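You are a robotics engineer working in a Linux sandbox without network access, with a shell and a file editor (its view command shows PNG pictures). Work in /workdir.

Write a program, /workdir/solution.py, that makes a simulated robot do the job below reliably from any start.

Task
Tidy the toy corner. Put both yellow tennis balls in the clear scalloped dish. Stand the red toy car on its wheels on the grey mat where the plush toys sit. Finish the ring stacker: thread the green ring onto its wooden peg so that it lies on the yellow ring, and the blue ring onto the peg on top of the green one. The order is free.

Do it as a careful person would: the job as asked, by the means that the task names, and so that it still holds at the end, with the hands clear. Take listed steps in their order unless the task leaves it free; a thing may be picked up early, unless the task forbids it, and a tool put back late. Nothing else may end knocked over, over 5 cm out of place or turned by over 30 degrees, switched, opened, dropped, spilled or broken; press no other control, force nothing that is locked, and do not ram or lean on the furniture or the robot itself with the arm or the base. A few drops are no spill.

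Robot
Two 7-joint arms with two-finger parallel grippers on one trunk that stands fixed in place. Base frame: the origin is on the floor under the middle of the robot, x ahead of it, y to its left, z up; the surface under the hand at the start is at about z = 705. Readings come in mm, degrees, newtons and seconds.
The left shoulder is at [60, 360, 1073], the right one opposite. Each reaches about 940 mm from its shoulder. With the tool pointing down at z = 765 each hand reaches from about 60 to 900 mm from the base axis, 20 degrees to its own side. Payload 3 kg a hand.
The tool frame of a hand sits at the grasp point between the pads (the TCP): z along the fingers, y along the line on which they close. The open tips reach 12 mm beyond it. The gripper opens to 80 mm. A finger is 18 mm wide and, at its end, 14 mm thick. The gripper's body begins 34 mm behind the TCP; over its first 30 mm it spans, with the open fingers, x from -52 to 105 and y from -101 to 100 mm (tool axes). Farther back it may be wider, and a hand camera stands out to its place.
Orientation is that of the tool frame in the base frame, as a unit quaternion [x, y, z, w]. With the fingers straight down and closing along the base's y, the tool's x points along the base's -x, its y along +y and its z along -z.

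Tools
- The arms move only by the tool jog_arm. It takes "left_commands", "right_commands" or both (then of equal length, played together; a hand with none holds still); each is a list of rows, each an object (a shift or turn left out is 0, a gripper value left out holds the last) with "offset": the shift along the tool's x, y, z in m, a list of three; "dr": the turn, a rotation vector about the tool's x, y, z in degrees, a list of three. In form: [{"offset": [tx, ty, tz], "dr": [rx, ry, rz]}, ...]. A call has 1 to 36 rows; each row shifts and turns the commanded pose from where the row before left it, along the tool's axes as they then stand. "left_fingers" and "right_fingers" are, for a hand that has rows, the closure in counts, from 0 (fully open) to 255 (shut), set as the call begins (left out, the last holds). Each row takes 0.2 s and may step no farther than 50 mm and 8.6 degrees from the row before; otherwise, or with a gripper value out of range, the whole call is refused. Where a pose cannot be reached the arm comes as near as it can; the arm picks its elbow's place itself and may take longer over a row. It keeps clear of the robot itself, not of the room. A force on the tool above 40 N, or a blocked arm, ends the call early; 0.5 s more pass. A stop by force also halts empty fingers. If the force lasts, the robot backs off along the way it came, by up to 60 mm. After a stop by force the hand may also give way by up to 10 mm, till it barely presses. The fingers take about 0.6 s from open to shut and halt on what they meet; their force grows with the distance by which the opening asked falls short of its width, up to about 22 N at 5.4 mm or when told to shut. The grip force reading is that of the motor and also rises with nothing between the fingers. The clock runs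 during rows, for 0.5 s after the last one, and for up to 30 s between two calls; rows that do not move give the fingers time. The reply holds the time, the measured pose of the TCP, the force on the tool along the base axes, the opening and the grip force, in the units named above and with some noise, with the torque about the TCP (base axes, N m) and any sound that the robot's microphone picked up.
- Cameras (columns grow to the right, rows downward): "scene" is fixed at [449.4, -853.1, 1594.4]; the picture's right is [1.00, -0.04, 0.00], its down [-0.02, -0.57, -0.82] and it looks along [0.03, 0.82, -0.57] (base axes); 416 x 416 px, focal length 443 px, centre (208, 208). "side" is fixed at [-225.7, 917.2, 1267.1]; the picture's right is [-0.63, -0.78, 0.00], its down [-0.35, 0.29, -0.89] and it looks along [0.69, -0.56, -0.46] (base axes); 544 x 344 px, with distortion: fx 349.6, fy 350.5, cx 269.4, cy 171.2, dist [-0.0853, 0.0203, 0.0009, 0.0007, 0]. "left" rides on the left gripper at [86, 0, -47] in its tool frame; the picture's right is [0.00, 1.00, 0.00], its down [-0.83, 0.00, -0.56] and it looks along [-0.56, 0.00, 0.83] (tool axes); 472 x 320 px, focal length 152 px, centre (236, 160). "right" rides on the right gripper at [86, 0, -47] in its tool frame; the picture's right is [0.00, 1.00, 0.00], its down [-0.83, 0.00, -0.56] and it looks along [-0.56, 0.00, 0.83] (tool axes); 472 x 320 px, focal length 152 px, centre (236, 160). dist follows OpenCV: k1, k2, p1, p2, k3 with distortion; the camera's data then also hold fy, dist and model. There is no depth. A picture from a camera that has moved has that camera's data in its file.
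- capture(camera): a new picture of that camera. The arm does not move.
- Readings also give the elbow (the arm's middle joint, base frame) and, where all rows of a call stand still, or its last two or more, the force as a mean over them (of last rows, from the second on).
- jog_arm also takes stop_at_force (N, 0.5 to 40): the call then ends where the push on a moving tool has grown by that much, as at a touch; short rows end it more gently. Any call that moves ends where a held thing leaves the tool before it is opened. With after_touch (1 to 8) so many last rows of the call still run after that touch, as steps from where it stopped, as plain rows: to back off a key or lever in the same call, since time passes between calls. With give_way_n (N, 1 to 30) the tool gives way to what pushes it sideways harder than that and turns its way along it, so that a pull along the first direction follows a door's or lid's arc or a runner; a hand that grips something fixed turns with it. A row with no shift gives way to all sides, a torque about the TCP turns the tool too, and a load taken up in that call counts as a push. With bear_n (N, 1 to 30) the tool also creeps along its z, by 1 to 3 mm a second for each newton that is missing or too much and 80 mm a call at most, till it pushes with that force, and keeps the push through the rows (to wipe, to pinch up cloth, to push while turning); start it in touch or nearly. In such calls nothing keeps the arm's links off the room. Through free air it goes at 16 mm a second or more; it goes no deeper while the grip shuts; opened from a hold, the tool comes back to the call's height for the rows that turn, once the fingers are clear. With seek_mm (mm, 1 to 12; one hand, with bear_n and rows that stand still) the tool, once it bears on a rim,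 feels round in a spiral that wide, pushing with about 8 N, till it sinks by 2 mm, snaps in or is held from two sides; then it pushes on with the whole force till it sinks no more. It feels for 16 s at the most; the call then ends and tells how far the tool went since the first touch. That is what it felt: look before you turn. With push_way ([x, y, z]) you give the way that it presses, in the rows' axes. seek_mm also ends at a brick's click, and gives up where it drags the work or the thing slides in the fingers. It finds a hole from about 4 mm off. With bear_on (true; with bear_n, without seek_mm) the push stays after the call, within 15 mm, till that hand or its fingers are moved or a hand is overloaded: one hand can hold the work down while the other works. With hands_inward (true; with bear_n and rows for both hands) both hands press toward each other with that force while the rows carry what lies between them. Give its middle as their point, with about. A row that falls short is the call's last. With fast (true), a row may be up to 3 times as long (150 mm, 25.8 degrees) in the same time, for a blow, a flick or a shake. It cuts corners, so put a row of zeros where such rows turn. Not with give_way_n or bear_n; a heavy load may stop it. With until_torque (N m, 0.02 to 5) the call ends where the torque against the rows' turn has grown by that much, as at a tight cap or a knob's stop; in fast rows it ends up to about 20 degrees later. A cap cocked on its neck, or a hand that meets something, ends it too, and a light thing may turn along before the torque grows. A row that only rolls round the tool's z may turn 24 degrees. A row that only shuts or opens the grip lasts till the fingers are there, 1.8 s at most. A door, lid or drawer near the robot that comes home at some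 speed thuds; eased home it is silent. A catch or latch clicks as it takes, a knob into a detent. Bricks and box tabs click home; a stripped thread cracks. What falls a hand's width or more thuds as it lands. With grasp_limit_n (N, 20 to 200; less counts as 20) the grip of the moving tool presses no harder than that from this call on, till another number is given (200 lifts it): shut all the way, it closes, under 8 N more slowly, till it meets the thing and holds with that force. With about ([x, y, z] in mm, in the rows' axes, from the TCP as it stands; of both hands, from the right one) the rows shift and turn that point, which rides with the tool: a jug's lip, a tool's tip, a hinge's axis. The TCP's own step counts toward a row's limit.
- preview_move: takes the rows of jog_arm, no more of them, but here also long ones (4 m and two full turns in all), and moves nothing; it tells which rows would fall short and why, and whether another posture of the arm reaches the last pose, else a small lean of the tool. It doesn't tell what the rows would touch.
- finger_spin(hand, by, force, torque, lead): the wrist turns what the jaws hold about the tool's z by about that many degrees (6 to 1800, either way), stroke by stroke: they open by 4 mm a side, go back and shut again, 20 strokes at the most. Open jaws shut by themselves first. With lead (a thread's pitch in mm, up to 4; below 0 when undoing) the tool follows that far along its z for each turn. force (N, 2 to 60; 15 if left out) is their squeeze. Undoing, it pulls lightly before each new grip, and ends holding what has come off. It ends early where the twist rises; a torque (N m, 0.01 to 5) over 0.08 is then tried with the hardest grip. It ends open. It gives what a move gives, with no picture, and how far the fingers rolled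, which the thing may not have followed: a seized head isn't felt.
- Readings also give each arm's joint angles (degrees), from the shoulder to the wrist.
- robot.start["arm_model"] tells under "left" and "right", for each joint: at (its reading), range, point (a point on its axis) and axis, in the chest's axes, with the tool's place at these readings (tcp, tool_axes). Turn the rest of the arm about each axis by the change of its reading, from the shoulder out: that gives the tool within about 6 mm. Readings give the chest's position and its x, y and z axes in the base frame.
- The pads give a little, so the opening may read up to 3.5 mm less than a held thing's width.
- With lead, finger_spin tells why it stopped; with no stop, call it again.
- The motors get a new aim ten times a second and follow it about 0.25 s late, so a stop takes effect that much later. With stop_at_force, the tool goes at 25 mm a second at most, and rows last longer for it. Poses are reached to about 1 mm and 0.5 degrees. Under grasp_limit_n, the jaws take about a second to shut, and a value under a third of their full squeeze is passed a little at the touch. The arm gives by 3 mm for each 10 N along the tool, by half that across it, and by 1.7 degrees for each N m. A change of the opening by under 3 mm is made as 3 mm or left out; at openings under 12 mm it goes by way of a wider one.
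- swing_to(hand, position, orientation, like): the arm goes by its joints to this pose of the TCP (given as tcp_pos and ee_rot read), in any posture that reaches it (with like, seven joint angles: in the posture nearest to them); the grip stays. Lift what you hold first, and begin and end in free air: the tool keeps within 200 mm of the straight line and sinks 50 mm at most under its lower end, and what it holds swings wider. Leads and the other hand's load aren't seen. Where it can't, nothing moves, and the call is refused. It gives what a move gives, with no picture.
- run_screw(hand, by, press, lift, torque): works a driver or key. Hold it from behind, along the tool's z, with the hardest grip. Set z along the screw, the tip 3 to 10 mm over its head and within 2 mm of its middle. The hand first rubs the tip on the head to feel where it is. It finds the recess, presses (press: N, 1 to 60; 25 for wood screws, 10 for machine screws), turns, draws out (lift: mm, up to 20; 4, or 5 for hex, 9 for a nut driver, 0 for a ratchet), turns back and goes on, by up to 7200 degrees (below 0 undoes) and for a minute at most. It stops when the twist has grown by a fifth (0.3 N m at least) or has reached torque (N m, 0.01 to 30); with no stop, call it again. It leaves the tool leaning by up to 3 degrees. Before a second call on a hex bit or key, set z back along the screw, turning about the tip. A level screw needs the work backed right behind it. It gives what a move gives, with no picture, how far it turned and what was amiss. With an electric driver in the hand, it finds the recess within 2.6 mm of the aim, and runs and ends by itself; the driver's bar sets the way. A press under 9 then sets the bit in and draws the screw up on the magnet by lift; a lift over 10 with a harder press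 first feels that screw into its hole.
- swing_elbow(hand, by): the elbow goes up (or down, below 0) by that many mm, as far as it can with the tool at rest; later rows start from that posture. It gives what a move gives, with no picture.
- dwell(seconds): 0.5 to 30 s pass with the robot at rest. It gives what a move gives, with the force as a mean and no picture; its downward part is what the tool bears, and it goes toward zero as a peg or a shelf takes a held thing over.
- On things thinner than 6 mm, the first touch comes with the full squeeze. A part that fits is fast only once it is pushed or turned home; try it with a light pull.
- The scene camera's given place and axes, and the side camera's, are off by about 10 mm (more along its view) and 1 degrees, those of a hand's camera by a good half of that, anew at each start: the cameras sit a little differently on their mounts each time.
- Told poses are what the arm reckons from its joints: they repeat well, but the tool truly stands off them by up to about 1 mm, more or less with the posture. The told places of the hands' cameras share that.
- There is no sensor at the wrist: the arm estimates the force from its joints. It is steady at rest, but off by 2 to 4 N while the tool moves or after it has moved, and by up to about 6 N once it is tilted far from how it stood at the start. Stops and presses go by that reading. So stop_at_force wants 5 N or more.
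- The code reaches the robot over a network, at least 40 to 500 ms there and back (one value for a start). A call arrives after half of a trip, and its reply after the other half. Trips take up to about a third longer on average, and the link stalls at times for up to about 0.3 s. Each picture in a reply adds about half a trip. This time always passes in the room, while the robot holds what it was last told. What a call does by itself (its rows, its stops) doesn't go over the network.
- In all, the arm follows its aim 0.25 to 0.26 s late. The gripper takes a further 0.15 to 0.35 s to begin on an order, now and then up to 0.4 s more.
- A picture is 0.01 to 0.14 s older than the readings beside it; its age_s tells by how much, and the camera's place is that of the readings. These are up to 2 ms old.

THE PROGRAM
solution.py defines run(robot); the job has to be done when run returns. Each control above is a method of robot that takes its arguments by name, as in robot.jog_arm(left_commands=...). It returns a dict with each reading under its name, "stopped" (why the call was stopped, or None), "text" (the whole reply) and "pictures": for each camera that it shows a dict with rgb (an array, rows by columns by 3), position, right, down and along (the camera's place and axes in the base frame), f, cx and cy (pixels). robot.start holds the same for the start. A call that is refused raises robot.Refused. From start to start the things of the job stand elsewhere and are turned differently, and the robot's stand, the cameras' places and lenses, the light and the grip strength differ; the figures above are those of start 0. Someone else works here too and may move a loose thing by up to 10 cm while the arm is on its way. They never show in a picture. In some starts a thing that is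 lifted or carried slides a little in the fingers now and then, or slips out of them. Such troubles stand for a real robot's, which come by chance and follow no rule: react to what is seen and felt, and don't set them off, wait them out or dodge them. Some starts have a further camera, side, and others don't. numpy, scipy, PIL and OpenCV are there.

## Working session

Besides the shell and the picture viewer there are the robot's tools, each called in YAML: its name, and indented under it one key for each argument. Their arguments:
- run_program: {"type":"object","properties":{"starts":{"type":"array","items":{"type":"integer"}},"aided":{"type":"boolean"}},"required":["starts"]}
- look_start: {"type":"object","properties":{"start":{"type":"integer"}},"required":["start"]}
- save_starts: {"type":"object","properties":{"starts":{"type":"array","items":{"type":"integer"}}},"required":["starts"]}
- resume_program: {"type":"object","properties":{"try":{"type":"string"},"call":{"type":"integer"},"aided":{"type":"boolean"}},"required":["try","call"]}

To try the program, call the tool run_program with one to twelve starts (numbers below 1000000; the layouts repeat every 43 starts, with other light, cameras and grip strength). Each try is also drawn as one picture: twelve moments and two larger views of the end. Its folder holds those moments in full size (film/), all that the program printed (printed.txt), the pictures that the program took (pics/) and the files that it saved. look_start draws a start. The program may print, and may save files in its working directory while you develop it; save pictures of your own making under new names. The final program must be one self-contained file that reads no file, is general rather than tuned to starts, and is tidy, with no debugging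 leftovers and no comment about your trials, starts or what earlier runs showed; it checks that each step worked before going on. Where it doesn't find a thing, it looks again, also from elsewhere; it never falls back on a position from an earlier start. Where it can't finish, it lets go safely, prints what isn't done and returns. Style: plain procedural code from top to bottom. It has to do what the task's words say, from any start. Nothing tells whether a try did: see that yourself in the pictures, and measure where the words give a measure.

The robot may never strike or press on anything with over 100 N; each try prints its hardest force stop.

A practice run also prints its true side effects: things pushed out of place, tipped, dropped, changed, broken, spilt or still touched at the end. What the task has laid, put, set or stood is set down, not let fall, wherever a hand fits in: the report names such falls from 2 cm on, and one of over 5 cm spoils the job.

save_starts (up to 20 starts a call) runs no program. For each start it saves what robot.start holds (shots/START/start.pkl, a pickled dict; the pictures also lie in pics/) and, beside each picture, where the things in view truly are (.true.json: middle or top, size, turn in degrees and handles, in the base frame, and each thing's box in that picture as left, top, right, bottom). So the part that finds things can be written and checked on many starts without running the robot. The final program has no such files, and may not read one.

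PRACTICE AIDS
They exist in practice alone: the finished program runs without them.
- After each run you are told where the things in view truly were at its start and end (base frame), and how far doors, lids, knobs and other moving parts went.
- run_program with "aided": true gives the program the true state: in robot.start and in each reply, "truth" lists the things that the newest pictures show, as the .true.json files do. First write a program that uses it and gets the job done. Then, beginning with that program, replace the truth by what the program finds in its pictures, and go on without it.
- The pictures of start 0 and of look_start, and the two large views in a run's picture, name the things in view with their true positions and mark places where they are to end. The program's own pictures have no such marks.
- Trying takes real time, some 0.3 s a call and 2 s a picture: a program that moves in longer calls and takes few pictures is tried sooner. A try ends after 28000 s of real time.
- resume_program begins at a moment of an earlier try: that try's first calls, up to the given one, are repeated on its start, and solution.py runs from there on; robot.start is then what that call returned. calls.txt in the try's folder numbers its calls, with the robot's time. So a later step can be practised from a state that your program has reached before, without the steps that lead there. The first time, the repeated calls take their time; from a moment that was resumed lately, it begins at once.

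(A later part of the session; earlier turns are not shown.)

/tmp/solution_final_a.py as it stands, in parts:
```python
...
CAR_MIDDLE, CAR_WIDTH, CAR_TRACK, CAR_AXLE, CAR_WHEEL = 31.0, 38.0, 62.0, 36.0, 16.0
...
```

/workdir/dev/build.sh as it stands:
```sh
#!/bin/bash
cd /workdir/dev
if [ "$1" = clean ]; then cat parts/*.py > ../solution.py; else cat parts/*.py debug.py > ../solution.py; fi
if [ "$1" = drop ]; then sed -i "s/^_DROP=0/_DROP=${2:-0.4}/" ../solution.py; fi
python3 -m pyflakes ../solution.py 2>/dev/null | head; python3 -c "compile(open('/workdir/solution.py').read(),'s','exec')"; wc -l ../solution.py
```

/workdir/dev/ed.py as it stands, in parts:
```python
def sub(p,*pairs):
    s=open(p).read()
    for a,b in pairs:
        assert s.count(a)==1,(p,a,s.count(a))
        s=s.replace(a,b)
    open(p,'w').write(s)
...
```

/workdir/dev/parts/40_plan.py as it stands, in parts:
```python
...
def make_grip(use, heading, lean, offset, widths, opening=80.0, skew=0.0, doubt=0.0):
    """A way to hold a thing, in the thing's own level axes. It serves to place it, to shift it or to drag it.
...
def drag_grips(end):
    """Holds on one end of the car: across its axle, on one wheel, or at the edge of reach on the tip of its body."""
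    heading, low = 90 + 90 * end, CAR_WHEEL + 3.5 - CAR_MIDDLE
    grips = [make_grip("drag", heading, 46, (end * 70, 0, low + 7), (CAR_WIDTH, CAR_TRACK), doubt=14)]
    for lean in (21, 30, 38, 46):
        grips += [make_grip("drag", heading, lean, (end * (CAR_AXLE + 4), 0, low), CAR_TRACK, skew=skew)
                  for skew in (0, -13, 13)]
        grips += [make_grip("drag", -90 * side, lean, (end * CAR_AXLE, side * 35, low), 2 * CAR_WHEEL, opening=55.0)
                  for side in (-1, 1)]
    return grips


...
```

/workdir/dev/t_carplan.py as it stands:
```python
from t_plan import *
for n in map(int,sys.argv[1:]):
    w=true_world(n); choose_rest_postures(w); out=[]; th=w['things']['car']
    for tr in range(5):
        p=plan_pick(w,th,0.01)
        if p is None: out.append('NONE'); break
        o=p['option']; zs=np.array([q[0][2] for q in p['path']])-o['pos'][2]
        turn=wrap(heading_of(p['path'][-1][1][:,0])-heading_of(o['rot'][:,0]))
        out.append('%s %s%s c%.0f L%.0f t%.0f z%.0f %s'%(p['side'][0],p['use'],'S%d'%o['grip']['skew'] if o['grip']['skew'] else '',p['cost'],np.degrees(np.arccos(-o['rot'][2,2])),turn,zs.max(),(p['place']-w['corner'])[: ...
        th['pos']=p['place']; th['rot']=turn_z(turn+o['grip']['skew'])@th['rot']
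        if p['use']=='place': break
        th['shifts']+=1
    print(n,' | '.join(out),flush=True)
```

```bash
cd /workdir/dev && rm -rf /tmp/parts_v4 && cp -r parts /tmp/parts_v4 && cat ed.py t_cover.py t_roll.py; nproc; (for a in "0 1 2 3 4 5 6 7 8 9" "10 11 12 13 14 15 16 17 18 19" "20 21 22 23 24 25 26 27 28 29" "30 31 32 33 34 35 36 37 38 39 40 41"; do OMP_NUM_THREADS=1 python t_carplan.py $a & done; wait) | sort -n > /tmp/carplan_before.txt; cat /tmp/carplan_before.txt
```

```text
def sub(p,*pairs):
    s=open(p).read()
    for a,b in pairs:
        assert s.count(a)==1,(p,a,s.count(a))
        s=s.replace(a,b)
    open(p,'w').write(s)
def cut(p,a,b,new):
    s=open(p).read(); i=s.index(a); j=s.index(b,i) if b else len(s); open(p,'w').write(s[:i]+new+s[j:])
from t_plan import *
seed,count,kinds=int(sys.argv[1]),int(sys.argv[2]),sys.argv[3].split(',')
rng=np.random.default_rng(seed); bad=0; hist={}
for k in range(count):
    n=int(rng.integers(30)); w=true_world(n); kind=rng.choice(kinds)
    try: choose_rest_postures(w)
    except Exception as e: print(n,e)
    th=w['balls'][rng.integers(2)] if kind=='ball' else w['things'][kind]
    p0=th['pos'].copy(); fl=floor_maps(w,th)
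    for _ in range(200):
        a=rng.uniform(0,2*np.pi); pos=p0+rng.uniform(30,100)*np.array([np.cos(a),np.sin(a),0]); rot=turn_z(rng.uniform(0,360)) if kind=='car' else th['rot']
        far=min(apart(pos,arm['points'][0]) for arm in w['arms'].values())
        if lift_needed(fl,place_spheres(load_spheres(kind),pos,rot),10)<=0 and on_table(w,pos,45) and far<float(sys.argv[4]): break
    else: continue
    th.update(pos=pos,rot=rot); out=''; ok=False
    if kind=='blue': w['things']['green']['pos']=w['things']['stacker']['pos']*(1,1,0)+RING_SEAT['green']*UP
    for tr in range(6):
        p=plan_pick(w,th,0.01)
        if p is None: out+='NONE'; break
        o=p['option']; turn=wrap(heading_of(p['path'][-1][1][:,0])-heading_of(o['rot'][:,0]))
        out+=p['side'][0].upper()+p['use'][0]+('k' if o['grip']['skew'] else '')+'%.0f '%p['cost']
        th['pos']=p['place']; th['rot']=turn_z(turn+o['grip']['skew'])@th['rot'] if kind=='car' else th['rot']
        if p['use']=='place': ok=True; break
        th['shifts']+=1
    key=(kind,tr+1 if ok else 'fail'); hist[key]=hist.get(key,0)+1
    if not ok or tr>2 or 'k' in out: print(n,kind,'%.0f %.0f %.0f'%(*pos[:2],heading_of(rot[:,0])),'far %.0f'%far,out,flush=True)
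print(sorted(hist.items(),key=str))
from t_plan import *
import collections
bad=0; tot=0; C=collections.Counter()
for n in map(int,sys.argv[1:]):
    w=true_world(n); choose_rest_postures(w); th=w['things']['car']; p0=th['pos'].copy(); ax=th['rot'][:,0].copy(); out=[]
    far=lambda p:min(apart(a['points'][0],p) for a in w['arms'].values())
    for d in (-100,-75,-50,50,75,100):
        th['pos']=p0+d*ax; th.pop('aim',None)
        fl=floor_maps(w,th)
        if (lift_needed(fl,place_spheres(load_spheres('car'),th['pos'],th['rot']),0)>0): continue
        tot+=1
        if far(th['pos'])<830: continue
        p=plan_pick(w,th,0.01) or plan_pick(w,th,0.01)
        a=nearest_arm(w,th['pos']); ang=abs(wrap(2*(heading_of(ax)-heading_of(th['pos']-a['points'][0])))/2)
        if p is None: out.append('%.0f a%.0f NONE'%(far(th['pos']),ang)); bad+=1; continue
        g=p['option']['grip']; L=np.degrees(np.arccos(-p['option']['rot'][2,2]))
        if g['use']=='drag' and (abs(g['offset'][0])>41 or abs(g['offset'][1])>36): k='x%d y%d S%d'%(abs(g['offset'][0]),abs(g['offset'][1]),abs(g['skew'])); C[k]+=1; out.append('%.0f a%.0f %s'%(far(th['pos']),ang,k))
    if out: print(n,' | '.join(out),flush=True)
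print('bad',bad,'of',tot,dict(C))
2
0 l place c5 L35 t36 z18 [145. 195.]
1 r place c4 L43 t8 z18 [105. 150.]
2 l place c14 L49 t0 z18 [155. 150.]
3 l place c5 L49 t11 z18 [145. 150.]
4 l drag c22 L38 t73 z0 [68. 45.] | l place c3 L0 t0 z18 [ 95. 195.]
5 l shiftS-16 c30 L49 t25 z18 [103. 101.] | l place c2 L24 t1 z18 [145. 165.]
6 l drag c24 L30 t62 z0 [118.  10.] | l place c1 L0 t0 z18 [135. 150.]
7 r drag c23 L30 t-56 z0 [  68. -189.] | r place c8 L35 t0 z18 [ 95. 120.]
8 l drag c22 L38 t67 z0 [133. -74.] | l place c2 L0 t13 z18 [135. 165.]
9 r drag c30 L38 t66 z0 [  68. -169.] | l place c3 L43 t0 z18 [155. 150.]
10 l drag c22 L46 t-60 z0 [ 83. -40.] | l place c3 L35 t3 z18 [145. 150.]
11 l place c4 L35 t4 z18 [135. 180.]
12 l place c3 L49 t0 z18 [135. 150.]
13 r drag c26 L21 t1 z0 [  88. -290.] | l place c4 L35 t5 z18 [135. 165.]
14 r place c9 L24 t127 z18 [ 95. 135.]
15 r place c12 L35 t87 z18 [105. 105.]
16 r drag c26 L21 t-108 z0 [  83. -219.] | r shift c36 L0 t0 z68 [-187.  156.] | l place c4 L24 t-155 z18 [145. 225.]
17 l drag c24 L21 t91 z0 [ 68. 101.] | l place c3 L0 t0 z18 [ 95. 195.]
18 r drag c19 L21 t-78 z0 [ 133. -325.] | r place c5 L35 t10 z18 [105. 150.]
19 l drag c31 L21 t99 z0 [118. 115.] | l place c1 L0 t0 z18 [135. 150.]
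20 r shiftS36 c46 L49 t58 z24 [83. 41.] | l place c2 L24 t0 z18 [135. 180.]
21 l drag c32 L30 t66 z0 [163.  20.] | l place c2 L35 t12 z18 [155. 180.]
22 l place c2 L43 t0 z18 [145. 150.]
23 l place c2 L35 t27 z18 [135. 150.]
24 r place c8 L49 t-24 z18 [ 95. 120.]
25 r drag c28 L30 t-97 z0 [   8. -140.] | l place c4 L12 t15 z18 [135. 165.]
26 l place c7 L49 t21 z18 [155. 150.]
27 r drag c31 L30 t-9 z0 [   3. -264.] | r shift c34 L0 t-18 z18 [-327.  141.] | l place c6 L35 t25 z18 [105. 150.]
28 l place c3 L49 t0 z18 [155. 150.]
29 r drag c20 L38 t-60 z0 [ 103. -114.] | l place c4 L49 t2 z18 [155. 150.]
30 r drag c19 L30 t-71 z0 [  68. -204.] | r place c8 L35 t21 z18 [ 95. 105.]
31 l drag c24 L38 t-50 z0 [ 83. -75.] | l place c3 L35 t2 z18 [155. 180.]
32 r drag c19 L38 t-18 z0 [  68. -285.] | r shift c26 L24 t5 z18 [  8. 150.] | l place c2 L35 t0 z18 [145. 180.]
33 l drag c28 L30 t84 z0 [103. -89.] | l place c2 L0 t0 z18 [145. 165.]
34 l drag c29 L46 t-59 z0 [68. 46.] | l place c2 L35 t4 z18 [155. 150.]
35 l drag c28 L38 t86 z0 [103. -50.] | l place c1 L0 t0 z18 [145. 165.]
36 NONE
37 r place c9 L49 t28 z18 [ 95. 105.]
38 l drag c25 L21 t81 z0 [ 68. 101.] | l place c3 L43 t0 z18 [155. 150.]
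39 l place c2 L0 t-5 z18 [135. 180.]
40 r shift c18 L43 t0 z18 [-12. 126.] | l place c3 L35 t0 z18 [135. 180.]
41 l place c3 L35 t0 z18 [135. 180.]
```

```bash
cd /workdir/dev && python - <<'EOF'
from ed import *
sub('parts/40_plan.py',
('''    """Holds on one end of the car: across its axle, on one wheel, or at the edge of reach on the tip of its body."""
''','''    """Holds on one end of the car: on the tip of its body, on its cabin, across its axle, or on one wheel."""
'''),
('''    for lean in (21, 30, 38, 46):
        grips += [make_grip("drag", heading, lean, (end * (CAR_AXLE + 4), 0, low), CAR_TRACK, skew=skew)
''','''    for lean in (21, 30, 38, 46):
        grips += [make_grip("drag", heading, lean, (end * 18 - 8, 0, 21), CAR_WIDTH, skew=skew, doubt=9)
                  for skew in (0, -18, 18)]
        grips += [make_grip("drag", heading, lean, (end * (CAR_AXLE + 4), 0, low), CAR_TRACK, skew=skew)
'''))
s=open('t_carplan.py').read()
s=s.replace("'S%d'%o['grip']['skew'] if o['grip']['skew'] else ''","('S%d'%o['grip']['skew'] if o['grip']['skew'] else '')+('(cabin)' if o['grip']['offset'][2]==21 else '')")
open('t_carplan.py','w').write(s)
EOF
time (for a in "0 1 2 3 4 5 6 7 8 9 10 11 12 13 14 15 16 17 18 19 20" "21 22 23 24 25 26 27 28 29 30 31 32 33 34 35 36 37 38 39 40 41"; do OMP_NUM_THREADS=1 python t_carplan.py $a & done; wait) | sort -n > /tmp/carplan_after.txt; diff /tmp/carplan_before.txt /tmp/carplan_after.txt | grep '>'
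```

```text
> 36 l drag(cabin) c40 L38 t-7 z0 [103.  -4.] | l place c2 L24 t0 z18 [145. 150.]
real	0m54.750s
user	1m41.162s
sys	0m4.620s
```

```bash
cd /workdir && dev/build.sh && cat dev/debug.py
```

```text
1579 ../solution.py


# ================================================================ DEBUG (practice only)
import time as _time, pickle as _pickle
np.set_printoptions(suppress=True, precision=1, linewidth=200)
_NM={'ball':'tennis ball','green':'green stacking ring','blue':'blue stacking ring','car':'toy car','stacker':'ring stacker','dish':'clear scalloped dish'}
_D={'n':0,'log':open('log.txt','w'),'pics':[],'calls':0,'last':{}}
def _p(*a, loud=False):
    print(*a, file=_D['log'], flush=True)
    if loud: print(*a)
_send0=send
_DROP=0
_rng=np.random.default_rng(int(_time.time()*1e3)%100000)
def _send(world, tool, **a):
    l=world['load']
    if _DROP and l is not None and tool=='jog_arm' and l['grip']['use']!='drag' and l['side']+'_fingers' not in a:
        key=l['side']+'_commands'; rows=a.get(key,[]); k=l['thing']['kind']
        if len(rows)>4 and _D.setdefault('drops',{}).get(k,0)<1+(k=='ball') and _rng.random()<_DROP:
            _D['drops'][k]=_D['drops'].get(k,0)+1; n=int(_rng.integers(1,len(rows)-2))
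            r=_send0(world,tool,**dict(a,**{key:rows[:n]}))
            if r: return r
            _p('t%.0f DROP'%world['reading']['t'],k,l['thing']['pos'].round(),loud=True)
            wd=min(80,(70 if k=='ball' else world['reading'][l['side']+'_width'])+7)
            _send0(world,tool,**{key:rows[n:n+3],l['side']+'_fingers':round(255*(1-wd/80))})
            _send0(world,tool,**{key:[{}],l['side']+'_fingers':255})
            return 'by as much as was asked'
    return _send0(world,tool,**a)
def send(world, tool, **a):
    r=_send(world, tool, **a); R=world['reading']; _D['calls']+=1
    side=a.get('hand') or ('left' if 'left_commands' in a else 'right')
    _p('  #%d t%.0f'%(_D['calls'],R['t']),tool,side[0],len(a.get(side+'_commands',[])) or '',a.get(side+'_fingers',''),'p',np.array(R[side+'_tcp_pos']),'q',np.round(R[side+'_joint angles']).astype(int).tolist(),
       ('dq %.0f'%np.abs(np.array(a['like'])-R[side+'_joint angles']).max()) if 'like' in a else '','F',R[side+'_force'],'w',R[side+'_width'],(r or '')[:150],R.get('heard') or '')
    if r and 'by as much as was asked' not in r: _p('t%.0f STOP'%R['t'],tool,(world['load']['thing']['kind']+' z%.0f'%(world['load']['thing']['pos'][2]-705)) if world['load'] else '',r.split('): ')[-1][:50],loud=True)
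    return r
def _truth(T,t):
    L=[u for u in T if u['name']==_NM.get(t['kind']) and 'centre' in u]
    return min(L,key=lambda u:np.linalg.norm(np.array(u['centre'])-t['pos']),default=None)
_note=note_fits
def note_fits(world,view,kind,fits):
    view.setdefault('fits',[]).extend((kind,f) for f in fits)
    return _note(world,view,kind,fits)
_see=see_ring
def see_ring(world,view):
    l=world['load']; p0,r0=l['pos'].copy(),l['rot'].copy(); _see(world,view)
    _p('    load',l['thing']['kind'],'was',p0,'now',l['pos'],'' if np.abs(p0-l['pos']).max()>0 else 'NOFIT')
class _Robot:
    def __init__(s,r): s.r=r
    def __getattr__(s,k): return getattr(s.r,k)
    def capture(s,camera):
        r=s.r.capture(camera=camera); _D['calls']+=1; _D['n']+=1; _D['truth']=r.get('truth',[]); _D['pic']=r['pictures'][camera]; return r
_look=look
def look(world,camera):
    v=_look(world,camera); T=_D['truth']; out=[]
    for t in world['tracks']:
        if t['view'] is v or is_held(world,t):
            u=_truth(T,t); f=[f for k,f in v.get('fits',[]) if k==t['kind'] and apart(f['pos'],t['pos'])<50]
            real=any(t is x for x in real_things(world)) or t is world['things'].get('mat')
            s='%s%s'%(t['kind'][:2],'' if real else '?')+('H' if is_held(world,t) else '')+('(q%.2f d%.0f)'%(f[0]['quality'],f[0]['distance']) if f else '')
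            if u is not None:
                s+=str((t['pos']-u['centre'])[:3 if is_held(world,t) else 2])
                if t['kind']=='car': s+='y%.0f'%(wrap(2*(heading_of(t['rot'][:,0])-u['yaw']))/2)
                if u.get('tilt',0)>2 and t['kind']!='ball': s+='tilt%d'%u['tilt']
            else: s+='@'+str(t['pos'].round())
            out.append(s)
    _p(' #%d look'%_D['calls'],_D['n'],camera,' '.join(out))
    for u in T:
        if 'centre' in u and u['name']!='tennis ball' and 'wheels' not in u['name']:
            o=_D['last'].get(u['name']); _D['last'][u['name']]=u['centre']
            if o is not None and np.linalg.norm(np.array(o)-u['centre'])>2.5: _p('      moved',u['name'],o,'->',u['centre'])
    _D['pics'].append((camera,_D['pic'],{k:x for k,x in world['reading'].items() if k not in('pictures','text','truth')},T,{k:x.copy() for k,x in world['mounts'].items()},world['corner'],
        None if world['load'] is None else dict(world['load'],thing={k:world['load']['thing'][k] for k in('kind','pos','rot')})))
    return v
def _wrap(name,show,loud=False):
    f=globals()[name]
    def g(*a,**k):
        t=_time.process_time(); r=f(*a,**k); s=show(a,r)
        if s: _p('t%.0f'%a[0]['reading']['t'],name,s,'(%.1fs)'%(_time.process_time()-t),loud=loud and (loud is True or loud(r)))
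        return r
    globals()[name]=g
_wrap('plan_pick',lambda a,r:'%s@%s '%(a[1]['kind'],a[1]['pos'].round())+('NONE' if r is None else '%s %s c%.1f head %.0f lean %.0f -> %s'%(r['side'],r['use'],r['cost'],heading_of(r['option']['rot'][:,0]),np.degrees(np.arccos(min(1,-r['option']['rot'][2,2]))),r['place'].round())),lambda r:r is None)
_wrap('plan_route',lambda a,r:'NONE' if r is None else '',True)
_wrap('approach',lambda a,r:a[1]['kind']+' FAILED' if r is None else '',True)
_wrap('grasp',lambda a,r:'%s %s %s %s'%(a[1]['kind'],a[2]['side'],a[2]['use'],r),lambda r:not r)
_wrap('carry',lambda a,r:'%s %s'%(a[1],r),lambda r:r is None)
_wrap('lower',lambda a,r:'%s z %.1f'%(r,a[0]['load']['thing']['pos'][2]-a[1][2]),lambda r:not r)
_wrap('glide',lambda a,r:'' if r else 'short by %s'%(hand_pose(a[0],a[1])[0]-a[2][-1][0]))
_wrap('check_on',lambda a,r:'%s %s'%(a[1]['kind'],a[1]['checked']))
_wrap('forget',lambda a,r:'%s@%s'%(a[1]['kind'],a[1]['pos'].round()),True)
_wrap('survey',lambda a,r:' '.join('%s %s %s'%(c,m[:3],np.degrees(m[3:]).round(2)) for c,m in a[0]['mounts'].items())+' corner %s'%a[0]['corner'])
_make=make_world
def make_world(robot):
    _D['world']=_make(robot); return _D['world']
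_run=run
def run(robot):
    try: _run(_Robot(robot))
    finally:
        w=_D['world']; _p('end t%.0f pics %d cpu %.0f'%(w['reading']['t'],_D['n'],_time.process_time()),loud=True)
        _p(' '.join('%s %s %s'%(c,m[:3],np.degrees(m[3:]).round(2)) for c,m in w['mounts'].items()))
        _pickle.dump(_D['pics'],open('pics.pkl','wb')); np.save('heights.npy',height_map(w,()).astype(np.int16))
```

run_program:
  starts: [36,79,122]
  aided: true

```text
start 36: the program ran to its end; ended at 312 s after 140 calls; force stops 0; side effects: none; picture: runs/023_start36/film.png
truly, at the start (base frame, mm): tennis ball middle [614.0, 551.0, 738.0], turned -37.0 degrees; clear scalloped dish middle [500.0, 333.0, 720.0], turned -90.0 degrees; tennis ball middle [310.0, 563.0, 738.0], turned 62.0 degrees; toy car middle [941.0, 197.0, 736.0], turned 18.0 degrees; grey top top [865.0, 458.0, 705.0], turned -90.0 degrees; green stacking ring middle [295.0, -43.0, 714.0], turned -70.0 degrees; ring stacker middle [837.0, 44.0, 776.0], turned -162.0 degrees; blue stacking ring middle [548.0, -77.0, 714.0], turned -1.0 degrees
truly, at the end (base frame, mm): tennis ball middle [491.0, 363.0, 742.0], turned -37.0 degrees; clear scalloped dish middle [500.0, 333.0, 720.0], turned -90.0 degrees; tennis ball middle [535.0, 293.0, 742.0], turned 13.0 degrees; toy car middle [809.0, 385.0, 736.0], turned 0.0 degrees; grey top top [865.0, 458.0, 705.0], turned -90.0 degrees; green stacking ring middle [837.0, 44.0, 784.0], turned 48.0 degrees; ring stacker middle [837.0, 44.0, 776.0], turned -162.0 degrees; blue stacking ring middle [836.0, 44.0, 802.0], turned -1.0 degrees; green hexagon block middle [608.0, -499.0, 724.0], turned -39.0 degrees
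truly, parts that move: shape sorter lid turns from 0 (shut) to 115 (open) degrees: -0 at the start, -0 to -0 on the way, -0 at the end; rear wheels of the red toy car turns from 0 (shut) to 360 (open) degrees: -0 at the start, -272.7 to 3 on the way, -270.1 at the end; front wheels of the red toy car turns from 0 (shut) to 360 (open) degrees: -0 at the start, -122.8 to 3.7 on the way, -54 at the end
t126 STOP jog_arm green z27 the held thing left the tool; the commanded pose i
t126 carry place None (1.1s)
end t312 pics 39 cpu 70

start 79: the program ran to its end; ended at 286 s after 131 calls; force stops 0; side effects: none; picture: runs/023_start79/film.png
truly, at the start (base frame, mm): tennis ball middle [614.0, 551.0, 738.0], turned -37.0 degrees; clear scalloped dish middle [500.0, 333.0, 720.0], turned -90.0 degrees; tennis ball middle [310.0, 563.0, 738.0], turned 63.0 degrees; toy car middle [941.0, 197.0, 736.0], turned 18.0 degrees; grey top top [865.0, 459.0, 705.0], turned -90.0 degrees; green stacking ring middle [295.0, -43.0, 714.0], turned -70.0 degrees; ring stacker middle [837.0, 44.0, 776.0], turned -162.0 degrees; blue stacking ring middle [548.0, -77.0, 714.0], turned -1.0 degrees; red cube block middle [630.0, -340.0, 721.0], turned -90.0 degrees
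truly, at the end (base frame, mm): tennis ball middle [525.0, 282.0, 742.0], turned -36.0 degrees; clear scalloped dish middle [500.0, 333.0, 720.0], turned -90.0 degrees; tennis ball middle [460.0, 341.0, 742.0], turned 62.0 degrees; toy car middle [806.0, 385.0, 736.0], turned -1.0 degrees; grey top top [865.0, 459.0, 705.0], turned -90.0 degrees; green stacking ring middle [838.0, 45.0, 784.0], turned 60.0 degrees; ring stacker middle [837.0, 44.0, 776.0], turned -162.0 degrees; blue stacking ring middle [837.0, 44.0, 802.0], turned -1.0 degrees; green hexagon block middle [608.0, -499.0, 724.0], turned -39.0 degrees
truly, parts that move: shape sorter lid turns from 0 (shut) to 115 (open) degrees: -0 at the start, -0 to -0 on the way, -0 at the end; rear wheels of the red toy car turns from 0 (shut) to 360 (open) degrees: -0 at the start, -387.4 to 2.2 on the way, -387.4 at the end; front wheels of the red toy car turns from 0 (shut) to 360 (open) degrees: -0 at the start, -3.7 to 3 on the way, -3.6 at the end
t213 STOP jog_arm  the held thing left the tool; the commanded pose i
end t286 pics 38 cpu 66

start 122: the program ran to its end; ended at 309 s after 137 calls; force stops 0; side effects: none; picture: runs/023_start122/film.png
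truly, at the start (base frame, mm): tennis ball middle [614.0, 551.0, 738.0], turned -37.0 degrees; clear scalloped dish middle [500.0, 333.0, 720.0], turned -90.0 degrees; tennis ball middle [310.0, 563.0, 738.0], turned 62.0 degrees; toy car middle [941.0, 197.0, 736.0], turned 18.0 degrees; grey top top [865.0, 458.0, 705.0], turned -90.0 degrees; green stacking ring middle [295.0, -43.0, 714.0], turned -70.0 degrees; ring stacker middle [837.0, 44.0, 776.0], turned -162.0 degrees; blue stacking ring middle [548.0, -77.0, 714.0], turned -1.0 degrees; yellow stacking ring middle [837.0, 44.0, 766.0], turned -162.0 degrees; orange stacking ring middle [837.0, 44.0, 748.0], turned -162.0 degrees; red stacking ring middle [837.0, 44.0, 730.0], turned -162.0 degrees; top grey drawer middle [374.0, 386.0, 567.0], slid to 0.0 (shut 0.0, open 296.0)
truly, at the end (base frame, mm): tennis ball middle [503.0, 360.0, 742.0], turned -37.0 degrees; clear scalloped dish middle [500.0, 333.0, 720.0], turned -90.0 degrees; tennis ball middle [516.0, 275.0, 742.0], turned 32.0 degrees; toy car middle [806.0, 385.0, 736.0], turned -6.0 degrees; grey top top [865.0, 458.0, 705.0], turned -90.0 degrees; green stacking ring middle [836.0, 43.0, 784.0], turned 61.0 degrees; ring stacker middle [837.0, 44.0, 776.0], turned -162.0 degrees; blue stacking ring middle [838.0, 43.0, 802.0], turned -1.0 degrees; green hexagon block middle [608.0, -499.0, 724.0], turned -39.0 degrees
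truly, parts that move: top grey drawer slides from 0 (shut) to 296 (open) mm: 0 at the start, 0 to 0 on the way, 0 at the end; shape sorter lid turns from 0 (shut) to 115 (open) degrees: -0 at the start, -0 to -0 on the way, -0 at the end; left birch drawer slides from 0 (shut) to 304 (open) mm: 0 at the start, 0 to 0 on the way, 0 at the end; rear wheels of the red toy car turns from 0 (shut) to 360 (open) degrees: -0 at the start, -409.3 to 1 on the way, -104.4 at the end; front wheels of the red toy car turns from 0 (shut) to 360 (open) degrees: -0 at the start, -4.7 to 294.1 on the way, 292.9 at the end; middle grey drawer slides from 0 (shut) to 296 (open) mm: 0 at the start, 0 to 0 on the way, 0 at the end
t78 grasp car left place False (0.3s)
end t309 pics 39 cpu 67
```

```bash
cd /workdir && grep -n -B14 -A8 "t213 STOP" runs/023_start79/log.txt | cut -c1-260; echo ......; sed -n '/survey/,/t11[0-9] /p' runs/023_start122/log.txt | cut -c1-230 | head -60
```

```text
120-  #83 t188 jog_arm l 1 0 p [837.3  44.  808.7] q [32, 69, -10, 57, -47, 41, -87]  F [0.7, -4.0, 2.9] w 80.1  
121-  #84 t191 jog_arm l 10  p [806.6  26.4 943.9] q [35, 50, -9, 71, -46, 46, -90]  F [-0.1, -2.8, -0.7] w 80.1  
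122- #85 look 25 left ma(q0.79 d421)@[662. 236. 705.] bl(q0.99 d226)[2.  0.7] di(q0.39 d534)[ 0.2 -1.4] ca(q0.85 d461)[1.3 1.5]y0
123-      moved blue stacking ring [838.0, 44.0, 872.0] -> [837.0, 44.0, 802.0]
124-t191 plan_pick ball@[311. 564. 738.] left place c4.0 head 180 lean 30 -> [465. 322. 743.] (1.5s)
125-  #86 t197 swing_to l   p [646.7 277.6 975.6] q [16, 15, -2, 114, -31, 57, -54] dq 0 F [0.9, -1.3, 1.8] w 80.1  
126-  #87 t199 swing_to l   p [337.5 563.1 884.1] q [-20, 0, -10, 148, -17, 60, -18] dq 4 F [-0.1, -2.9, 0.0] w 80.1  
127- #88 look 26 left di(q0.41 d388)[ 0.  -1.1] ba(q0.92 d229)[1.1 1.2]
128-t199 plan_pick ball@[311. 564. 738.] left place c3.5 head 180 lean 30 -> [464. 332. 743.] (1.6s)
129-  #89 t202 jog_arm l 1  p [337.9 564.4 885.1] q [-20, 0, -10, 148, -17, 60, -18]  F [1.4, -0.9, -0.2] w 80.1  
130-  #90 t207 jog_arm l 21  p [339.1 565.  785.6] q [-24, 17, -7, 147, -19, 44, -14]  F [0.4, -1.9, 0.8] w 80.1  
131- #91 look 27 left ba(q0.93 d129)[1.5 1.1]
132-  #92 t210 jog_arm l 11  p [313.7 564.1 741.7] q [-24, 23, -8, 149, -22, 36, -12]  F [-1.0, -2.3, 2.0] w 80.1  
133-  #93 t213 jog_arm l 1 255 p [313.4 564.  741.3] q [-24, 23, -8, 149, -22, 36, -12]  F [-1.7, -2.8, 1.6] w 43.1 stopped in row 1 (left hand): the held thing left the tool; the commanded pose is now the measured one 
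134:t213 STOP jog_arm  the held thing left the tool; the commanded pose i
135-t213 grasp ball left place True (0.1s)
136-  #94 t216 jog_arm l 7  p [366.7 487.7 759.9] q [-18, 21, -1, 147, -14, 42, -7]  F [2.2, -2.0, 1.6] w 43.1  
137- #95 look 28 scene ma(q0.79 d1168)@[662. 236. 705.] st(q0.45 d1003)[1.5 0. ] ba(q0.70 d1371)[1.1 1.1] bl(q0.81 d959)[2.  0.5] di(q0.72 d1243)[ 0.2 -1.3] ca(q0.98 d1228)[1.4 1.6]y0 baH[1.8 0.7 7.6] bl?(q0.69 d1060)[-0.4 53.9]
138-  #96 t220 jog_arm l 13  p [467.9 340.4 784.2] q [-8, 25, 9, 132, -4, 54, 5]  F [0.5, -1.9, -0.8] w 43.1  
139- #97 look 29 left di(q0.81 d152)[-2.2  0.1] baH[2.  0.4 7.9]
140-t220 carry place [463.  342.4 743. ] (2.8s)
141-  #98 t222 jog_arm l 1  p [464.5 342.9 784.5] q [-8, 24, 9, 133, -4, 53, 5]  F [0.1, -2.6, 2.5] w 43.1  
142-  #99 t224 jog_arm l 10  p [464.5 341.9 746.4] q [-7, 30, 8, 131, -5, 49, 5]  F [2.9, -4.1, 2.4] w 43.1  
......
t36 survey scene [  5.8  -1.7 -12.7] [ 1.8  1.  -0.7] right [ 1.7 -5.5 -2.7] [-0.2 -0.4 -0.1] left [-0.   6.9 -1.3] [-0.   0.3  0.4] side [ -5.5  -2.2 -10.6] [-0.2  0.2 -0.3] corner [661.1 235.  705. ] (10.8s)
t36 plan_pick car@[942. 198. 736.] left drag c34.4 head 18 lean 38 -> [780. 245. 736.] (1.5s)
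  #20 t41 swing_to l   p [719.6 261.9 935.5] q [16, 26, -5, 107, -34, 41, -85] dq 1 F [-1.3, -0.7, -0.8] w 80.2  
  #21 t43 swing_to l   p [888.8 180.5 896.2] q [20, 56, -10, 70, -29, 26, -122] dq 1 F [-0.8, 1.4, -0.3] w 80.2  
 #22 look 7 left st(q0.41 d292)[-0.4 -0.2] ca(q0.99 d253)[-2.4  0.6]y0
t43 plan_pick car@[939. 198. 736.] left drag c38.0 head 18 lean 38 -> [780. 230. 736.] (1.5s)
  #23 t46 jog_arm l 1  p [883.9 180.  896.3] q [21, 55, -11, 71, -29, 25, -121]  F [0.7, 0.3, -0.3] w 80.2  
  #24 t51 jog_arm l 20  p [886.8 180.5 797.4] q [20, 68, -12, 63, -30, 21, -117]  F [0.7, 1.0, 1.0] w 80.2  
 #25 look 8 left ca(q1.00 d155)[-1.9  0.5]y0
  #26 t54 jog_arm l 10  p [914.4 189.4 756.5] q [16, 84, -9, 39, -27, 28, -124]  F [0.5, -0.5, 0.8] w 80.2  
  #27 t55 jog_arm l 1 255 p [914.7 189.2 756.4] q [16, 84, -9, 39, -27, 28, -124]  F [-0.1, 1.7, 0.3] w 38.0  
t55 grasp car left drag True (0.2s)
  #28 t61 jog_arm l 22  p [753.9 230.2 756.4] q [31, 57, -30, 102, -42, -18, -115]  F [-1.5, -0.1, -0.3] w 38.0  
t61 carry drag [779.7 229.6 736. ] (1.1s)
  #29 t62 jog_arm l 1 0 p [754.2 230.4 756.7] q [31, 57, -30, 102, -42, -18, -115]  F [0.6, 0.3, 0.6] w 80.2  
  #30 t65 jog_arm l 10  p [722.7 231.  895. ] q [26, 32, -23, 117, -52, -8, -117]  F [-1.7, 0.7, -1.2] w 80.2  
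 #31 look 9 left ma(q0.43 d297)@[661. 235. 705.] st(q0.60 d314)[-0.  -0.1] ca(q1.00 d253)[-1.4  0.7]y0 ba(q0.71 d431)[-0.7  1.2]
      moved toy car [941.0, 197.0, 736.0] -> [781.0, 231.0, 736.0]
t65 plan_pick car@[780. 232. 736.] left place c1.1 head -1 lean 35 -> [806. 385. 736.] (0.9s)
  #32 t69 swing_to l   p [748.4 232.3 890. ] q [20, 33, -13, 115, -17, -2, -152] dq 1 F [-0.9, 1.5, -1.1] w 80.2  
 #33 look 10 left ma(q0.39 d301)@[661. 235. 705.] st(q0.59 d301)[ 0.2 -0. ] ca(q1.00 d242)[0.7 0.4]y0 ba(q0.53 d437)[-0.6  1.1]
t69 plan_pick car@[782. 231. 736.] left place c0.8 head -1 lean 35 -> [806. 385. 736.] (0.8s)
  #34 t71 jog_arm l 1  p [749.5 232.  889.9] q [21, 33, -13, 115, -17, -2, -151]  F [-1.6, 2.2, -0.4] w 80.2  
  #35 t76 jog_arm l 21  p [750.5 232.1 789.8] q [23, 48, -16, 110, -17, -11, -147]  F [-1.4, -1.0, -1.4] w 80.2  
 #36 look 11 left st(q0.68 d235)[0.4 2. ] ca(q0.93 d185)[-0.4  1.5]y-1
      moved toy car [781.0, 231.0, 736.0] -> [875.0, 300.0, 736.0]
  #37 t78 jog_arm l 7  p [750.  232.4 890. ] q [20, 33, -13, 115, -21, -2, -148]  F [1.4, -0.5, -1.6] w 80.2  
t78 grasp car left place False (0.3s)
t78 plan_pick car@[875. 301. 736.] left place c11.3 head 0 lean 35 -> [796. 385. 736.] (1.4s)
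  #38 t82 swing_to l   p [802.6 231.9 901.4] q [16, 38, -7, 103, -7, 5, -166] dq 2 F [-0.6, 2.4, -0.3] w 80.2  
  #39 t84 swing_to l   p [843.2 300.9 908. ] q [8, 42, -5, 95, -2, 8, -172] dq 1 F [0.2, -0.6, -0.5] w 80.2  
 #40 look 12 left st(q0.61 d360)[0.2 0.1] ca(q1.00 d259)[-1.9  0.8]y0
t84 plan_pick car@[873. 301. 736.] left place c2.3 head 1 lean 35 -> [796. 385. 736.] (0.7s)
  #41 t86 jog_arm l 1  p [841.1 300.1 903.3] q [10, 42, -6, 96, -2, 7, -170]  F [1.9, 1.0, -2.1] w 80.2  
  #42 t92 jog_arm l 23  p [841.  301.  790.4] q [9, 56, -6, 90, -4, 0, -167]  F [0.7, -0.1, -0.1] w 80.2  
 #43 look 13 left ca(q1.00 d143)[0.7 1. ]y0
  #44 t95 jog_arm l 11  p [873.  300.9 749. ] q [7, 67, -4, 75, -5, 3, -168]  F [-1.0, 1.6, -0.5] w 80.2  
  #45 t96 jog_arm l 1 255 p [873.  301.  748.8] q [7, 67, -4, 75, -5, 3, -168]  F [-1.5, 1.2, -0.5] w 38.0  
t96 grasp car left place True (0.3s)
  #46 t100 jog_arm l 10  p [803.8 385.  767. ] q [-12, 55, 8, 98, -15, -7, -180]  F [-0.6, 1.4, -3.9] w 38.0  
 #47 look 14 left caH[ 0.6 -0.3  0.2]y0
      moved toy car [875.0, 300.0, 736.0] -> [806.0, 385.0, 754.0]
t100 carry place [806.  385.3 736. ] (1.4s)
  #48 t103 jog_arm l 9  p [803.5 385.6 749. ] q [-12, 58, 8, 96, -15, -8, -179]  F [0.1, -0.3, 0.9] w 38.0 stopped in row 7 (left hand): the force on the tool changed by as much as was asked; the commanded pose now lies on the row
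t103 glide short by [ 0.2 -0.  14.2] (0.0s)
t103 lower True z 0.2 (0.0s)
  #49 t104 jog_arm l 1 0 p [803.5 385.7 748.9] q [-11, 58, 8, 96, -15, -8, -179]  F [0.2, -0.3, 0.7] w 79.8  
  #50 t107 jog_arm l 10  p [774.5 388.  889.6] q [-19, 36, 14, 112, -19, -1, -176]  F [-0.4, -1.4, -1.9] w 79.8  
 #51 look 15 left ma(q0.58 d346)@[661. 235. 705.] st(q0.64 d413)[0.1 0. ] ca(q1.00 d241)[0.2 1. ]y0
      moved toy car [806.0, 385.0, 754.0] -> [806.0, 385.0, 736.0]
t107 plan_pick green@[294. -43. 714.] right place c6.9 head -130 lean 44 -> [837.  44. 784.] (2.8s)
  #52 t113 swing_to l   p [712.  410.4 957.9] q [-22, 19, 17, 122, -18, 15, -137] dq 1 F [0.3, -1.0, -1.4] w 79.8  
```

View /workdir/runs/023_start122/film.png

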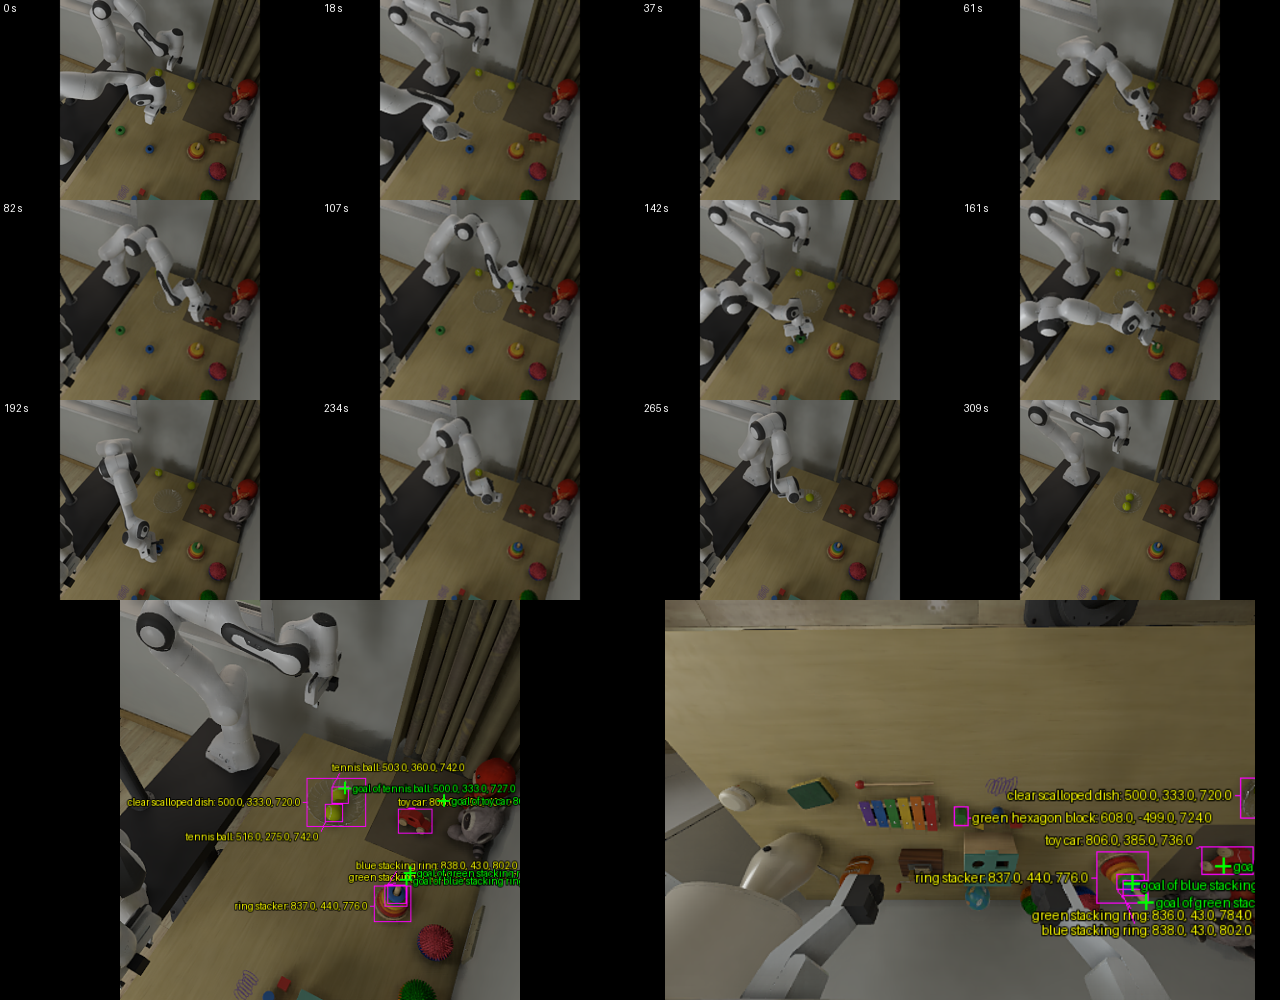

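```bash
cd /workdir/dev && sed -i 's/rng.integers(30)/rng.integers(*eval(sys.argv[5]))/' t_cover.py && (OMP_NUM_THREADS=1 timeout 560 python t_cover.py 11 110 car 900 "(0,42)" > /tmp/c1.txt & OMP_NUM_THREADS=1 timeout 560 python t_cover.py 12 130 green,blue,ball 880 "(30,42)" > /tmp/c2.txt & wait); grep -E "NONE|fail|\[\(" /tmp/c1.txt /tmp/c2.txt; wc -l /tmp/c1.txt /tmp/c2.txt
```

```text
/tmp/c1.txt:[((np.str_('car'), 1), 58), ((np.str_('car'), 2), 42), ((np.str_('car'), 3), 10)]
/tmp/c2.txt:[((np.str_('ball'), 1), 50), ((np.str_('blue'), 1), 35), ((np.str_('blue'), 2), 1), ((np.str_('green'), 1), 44)]
  7 /tmp/c1.txt
  1 /tmp/c2.txt
  8 total
```

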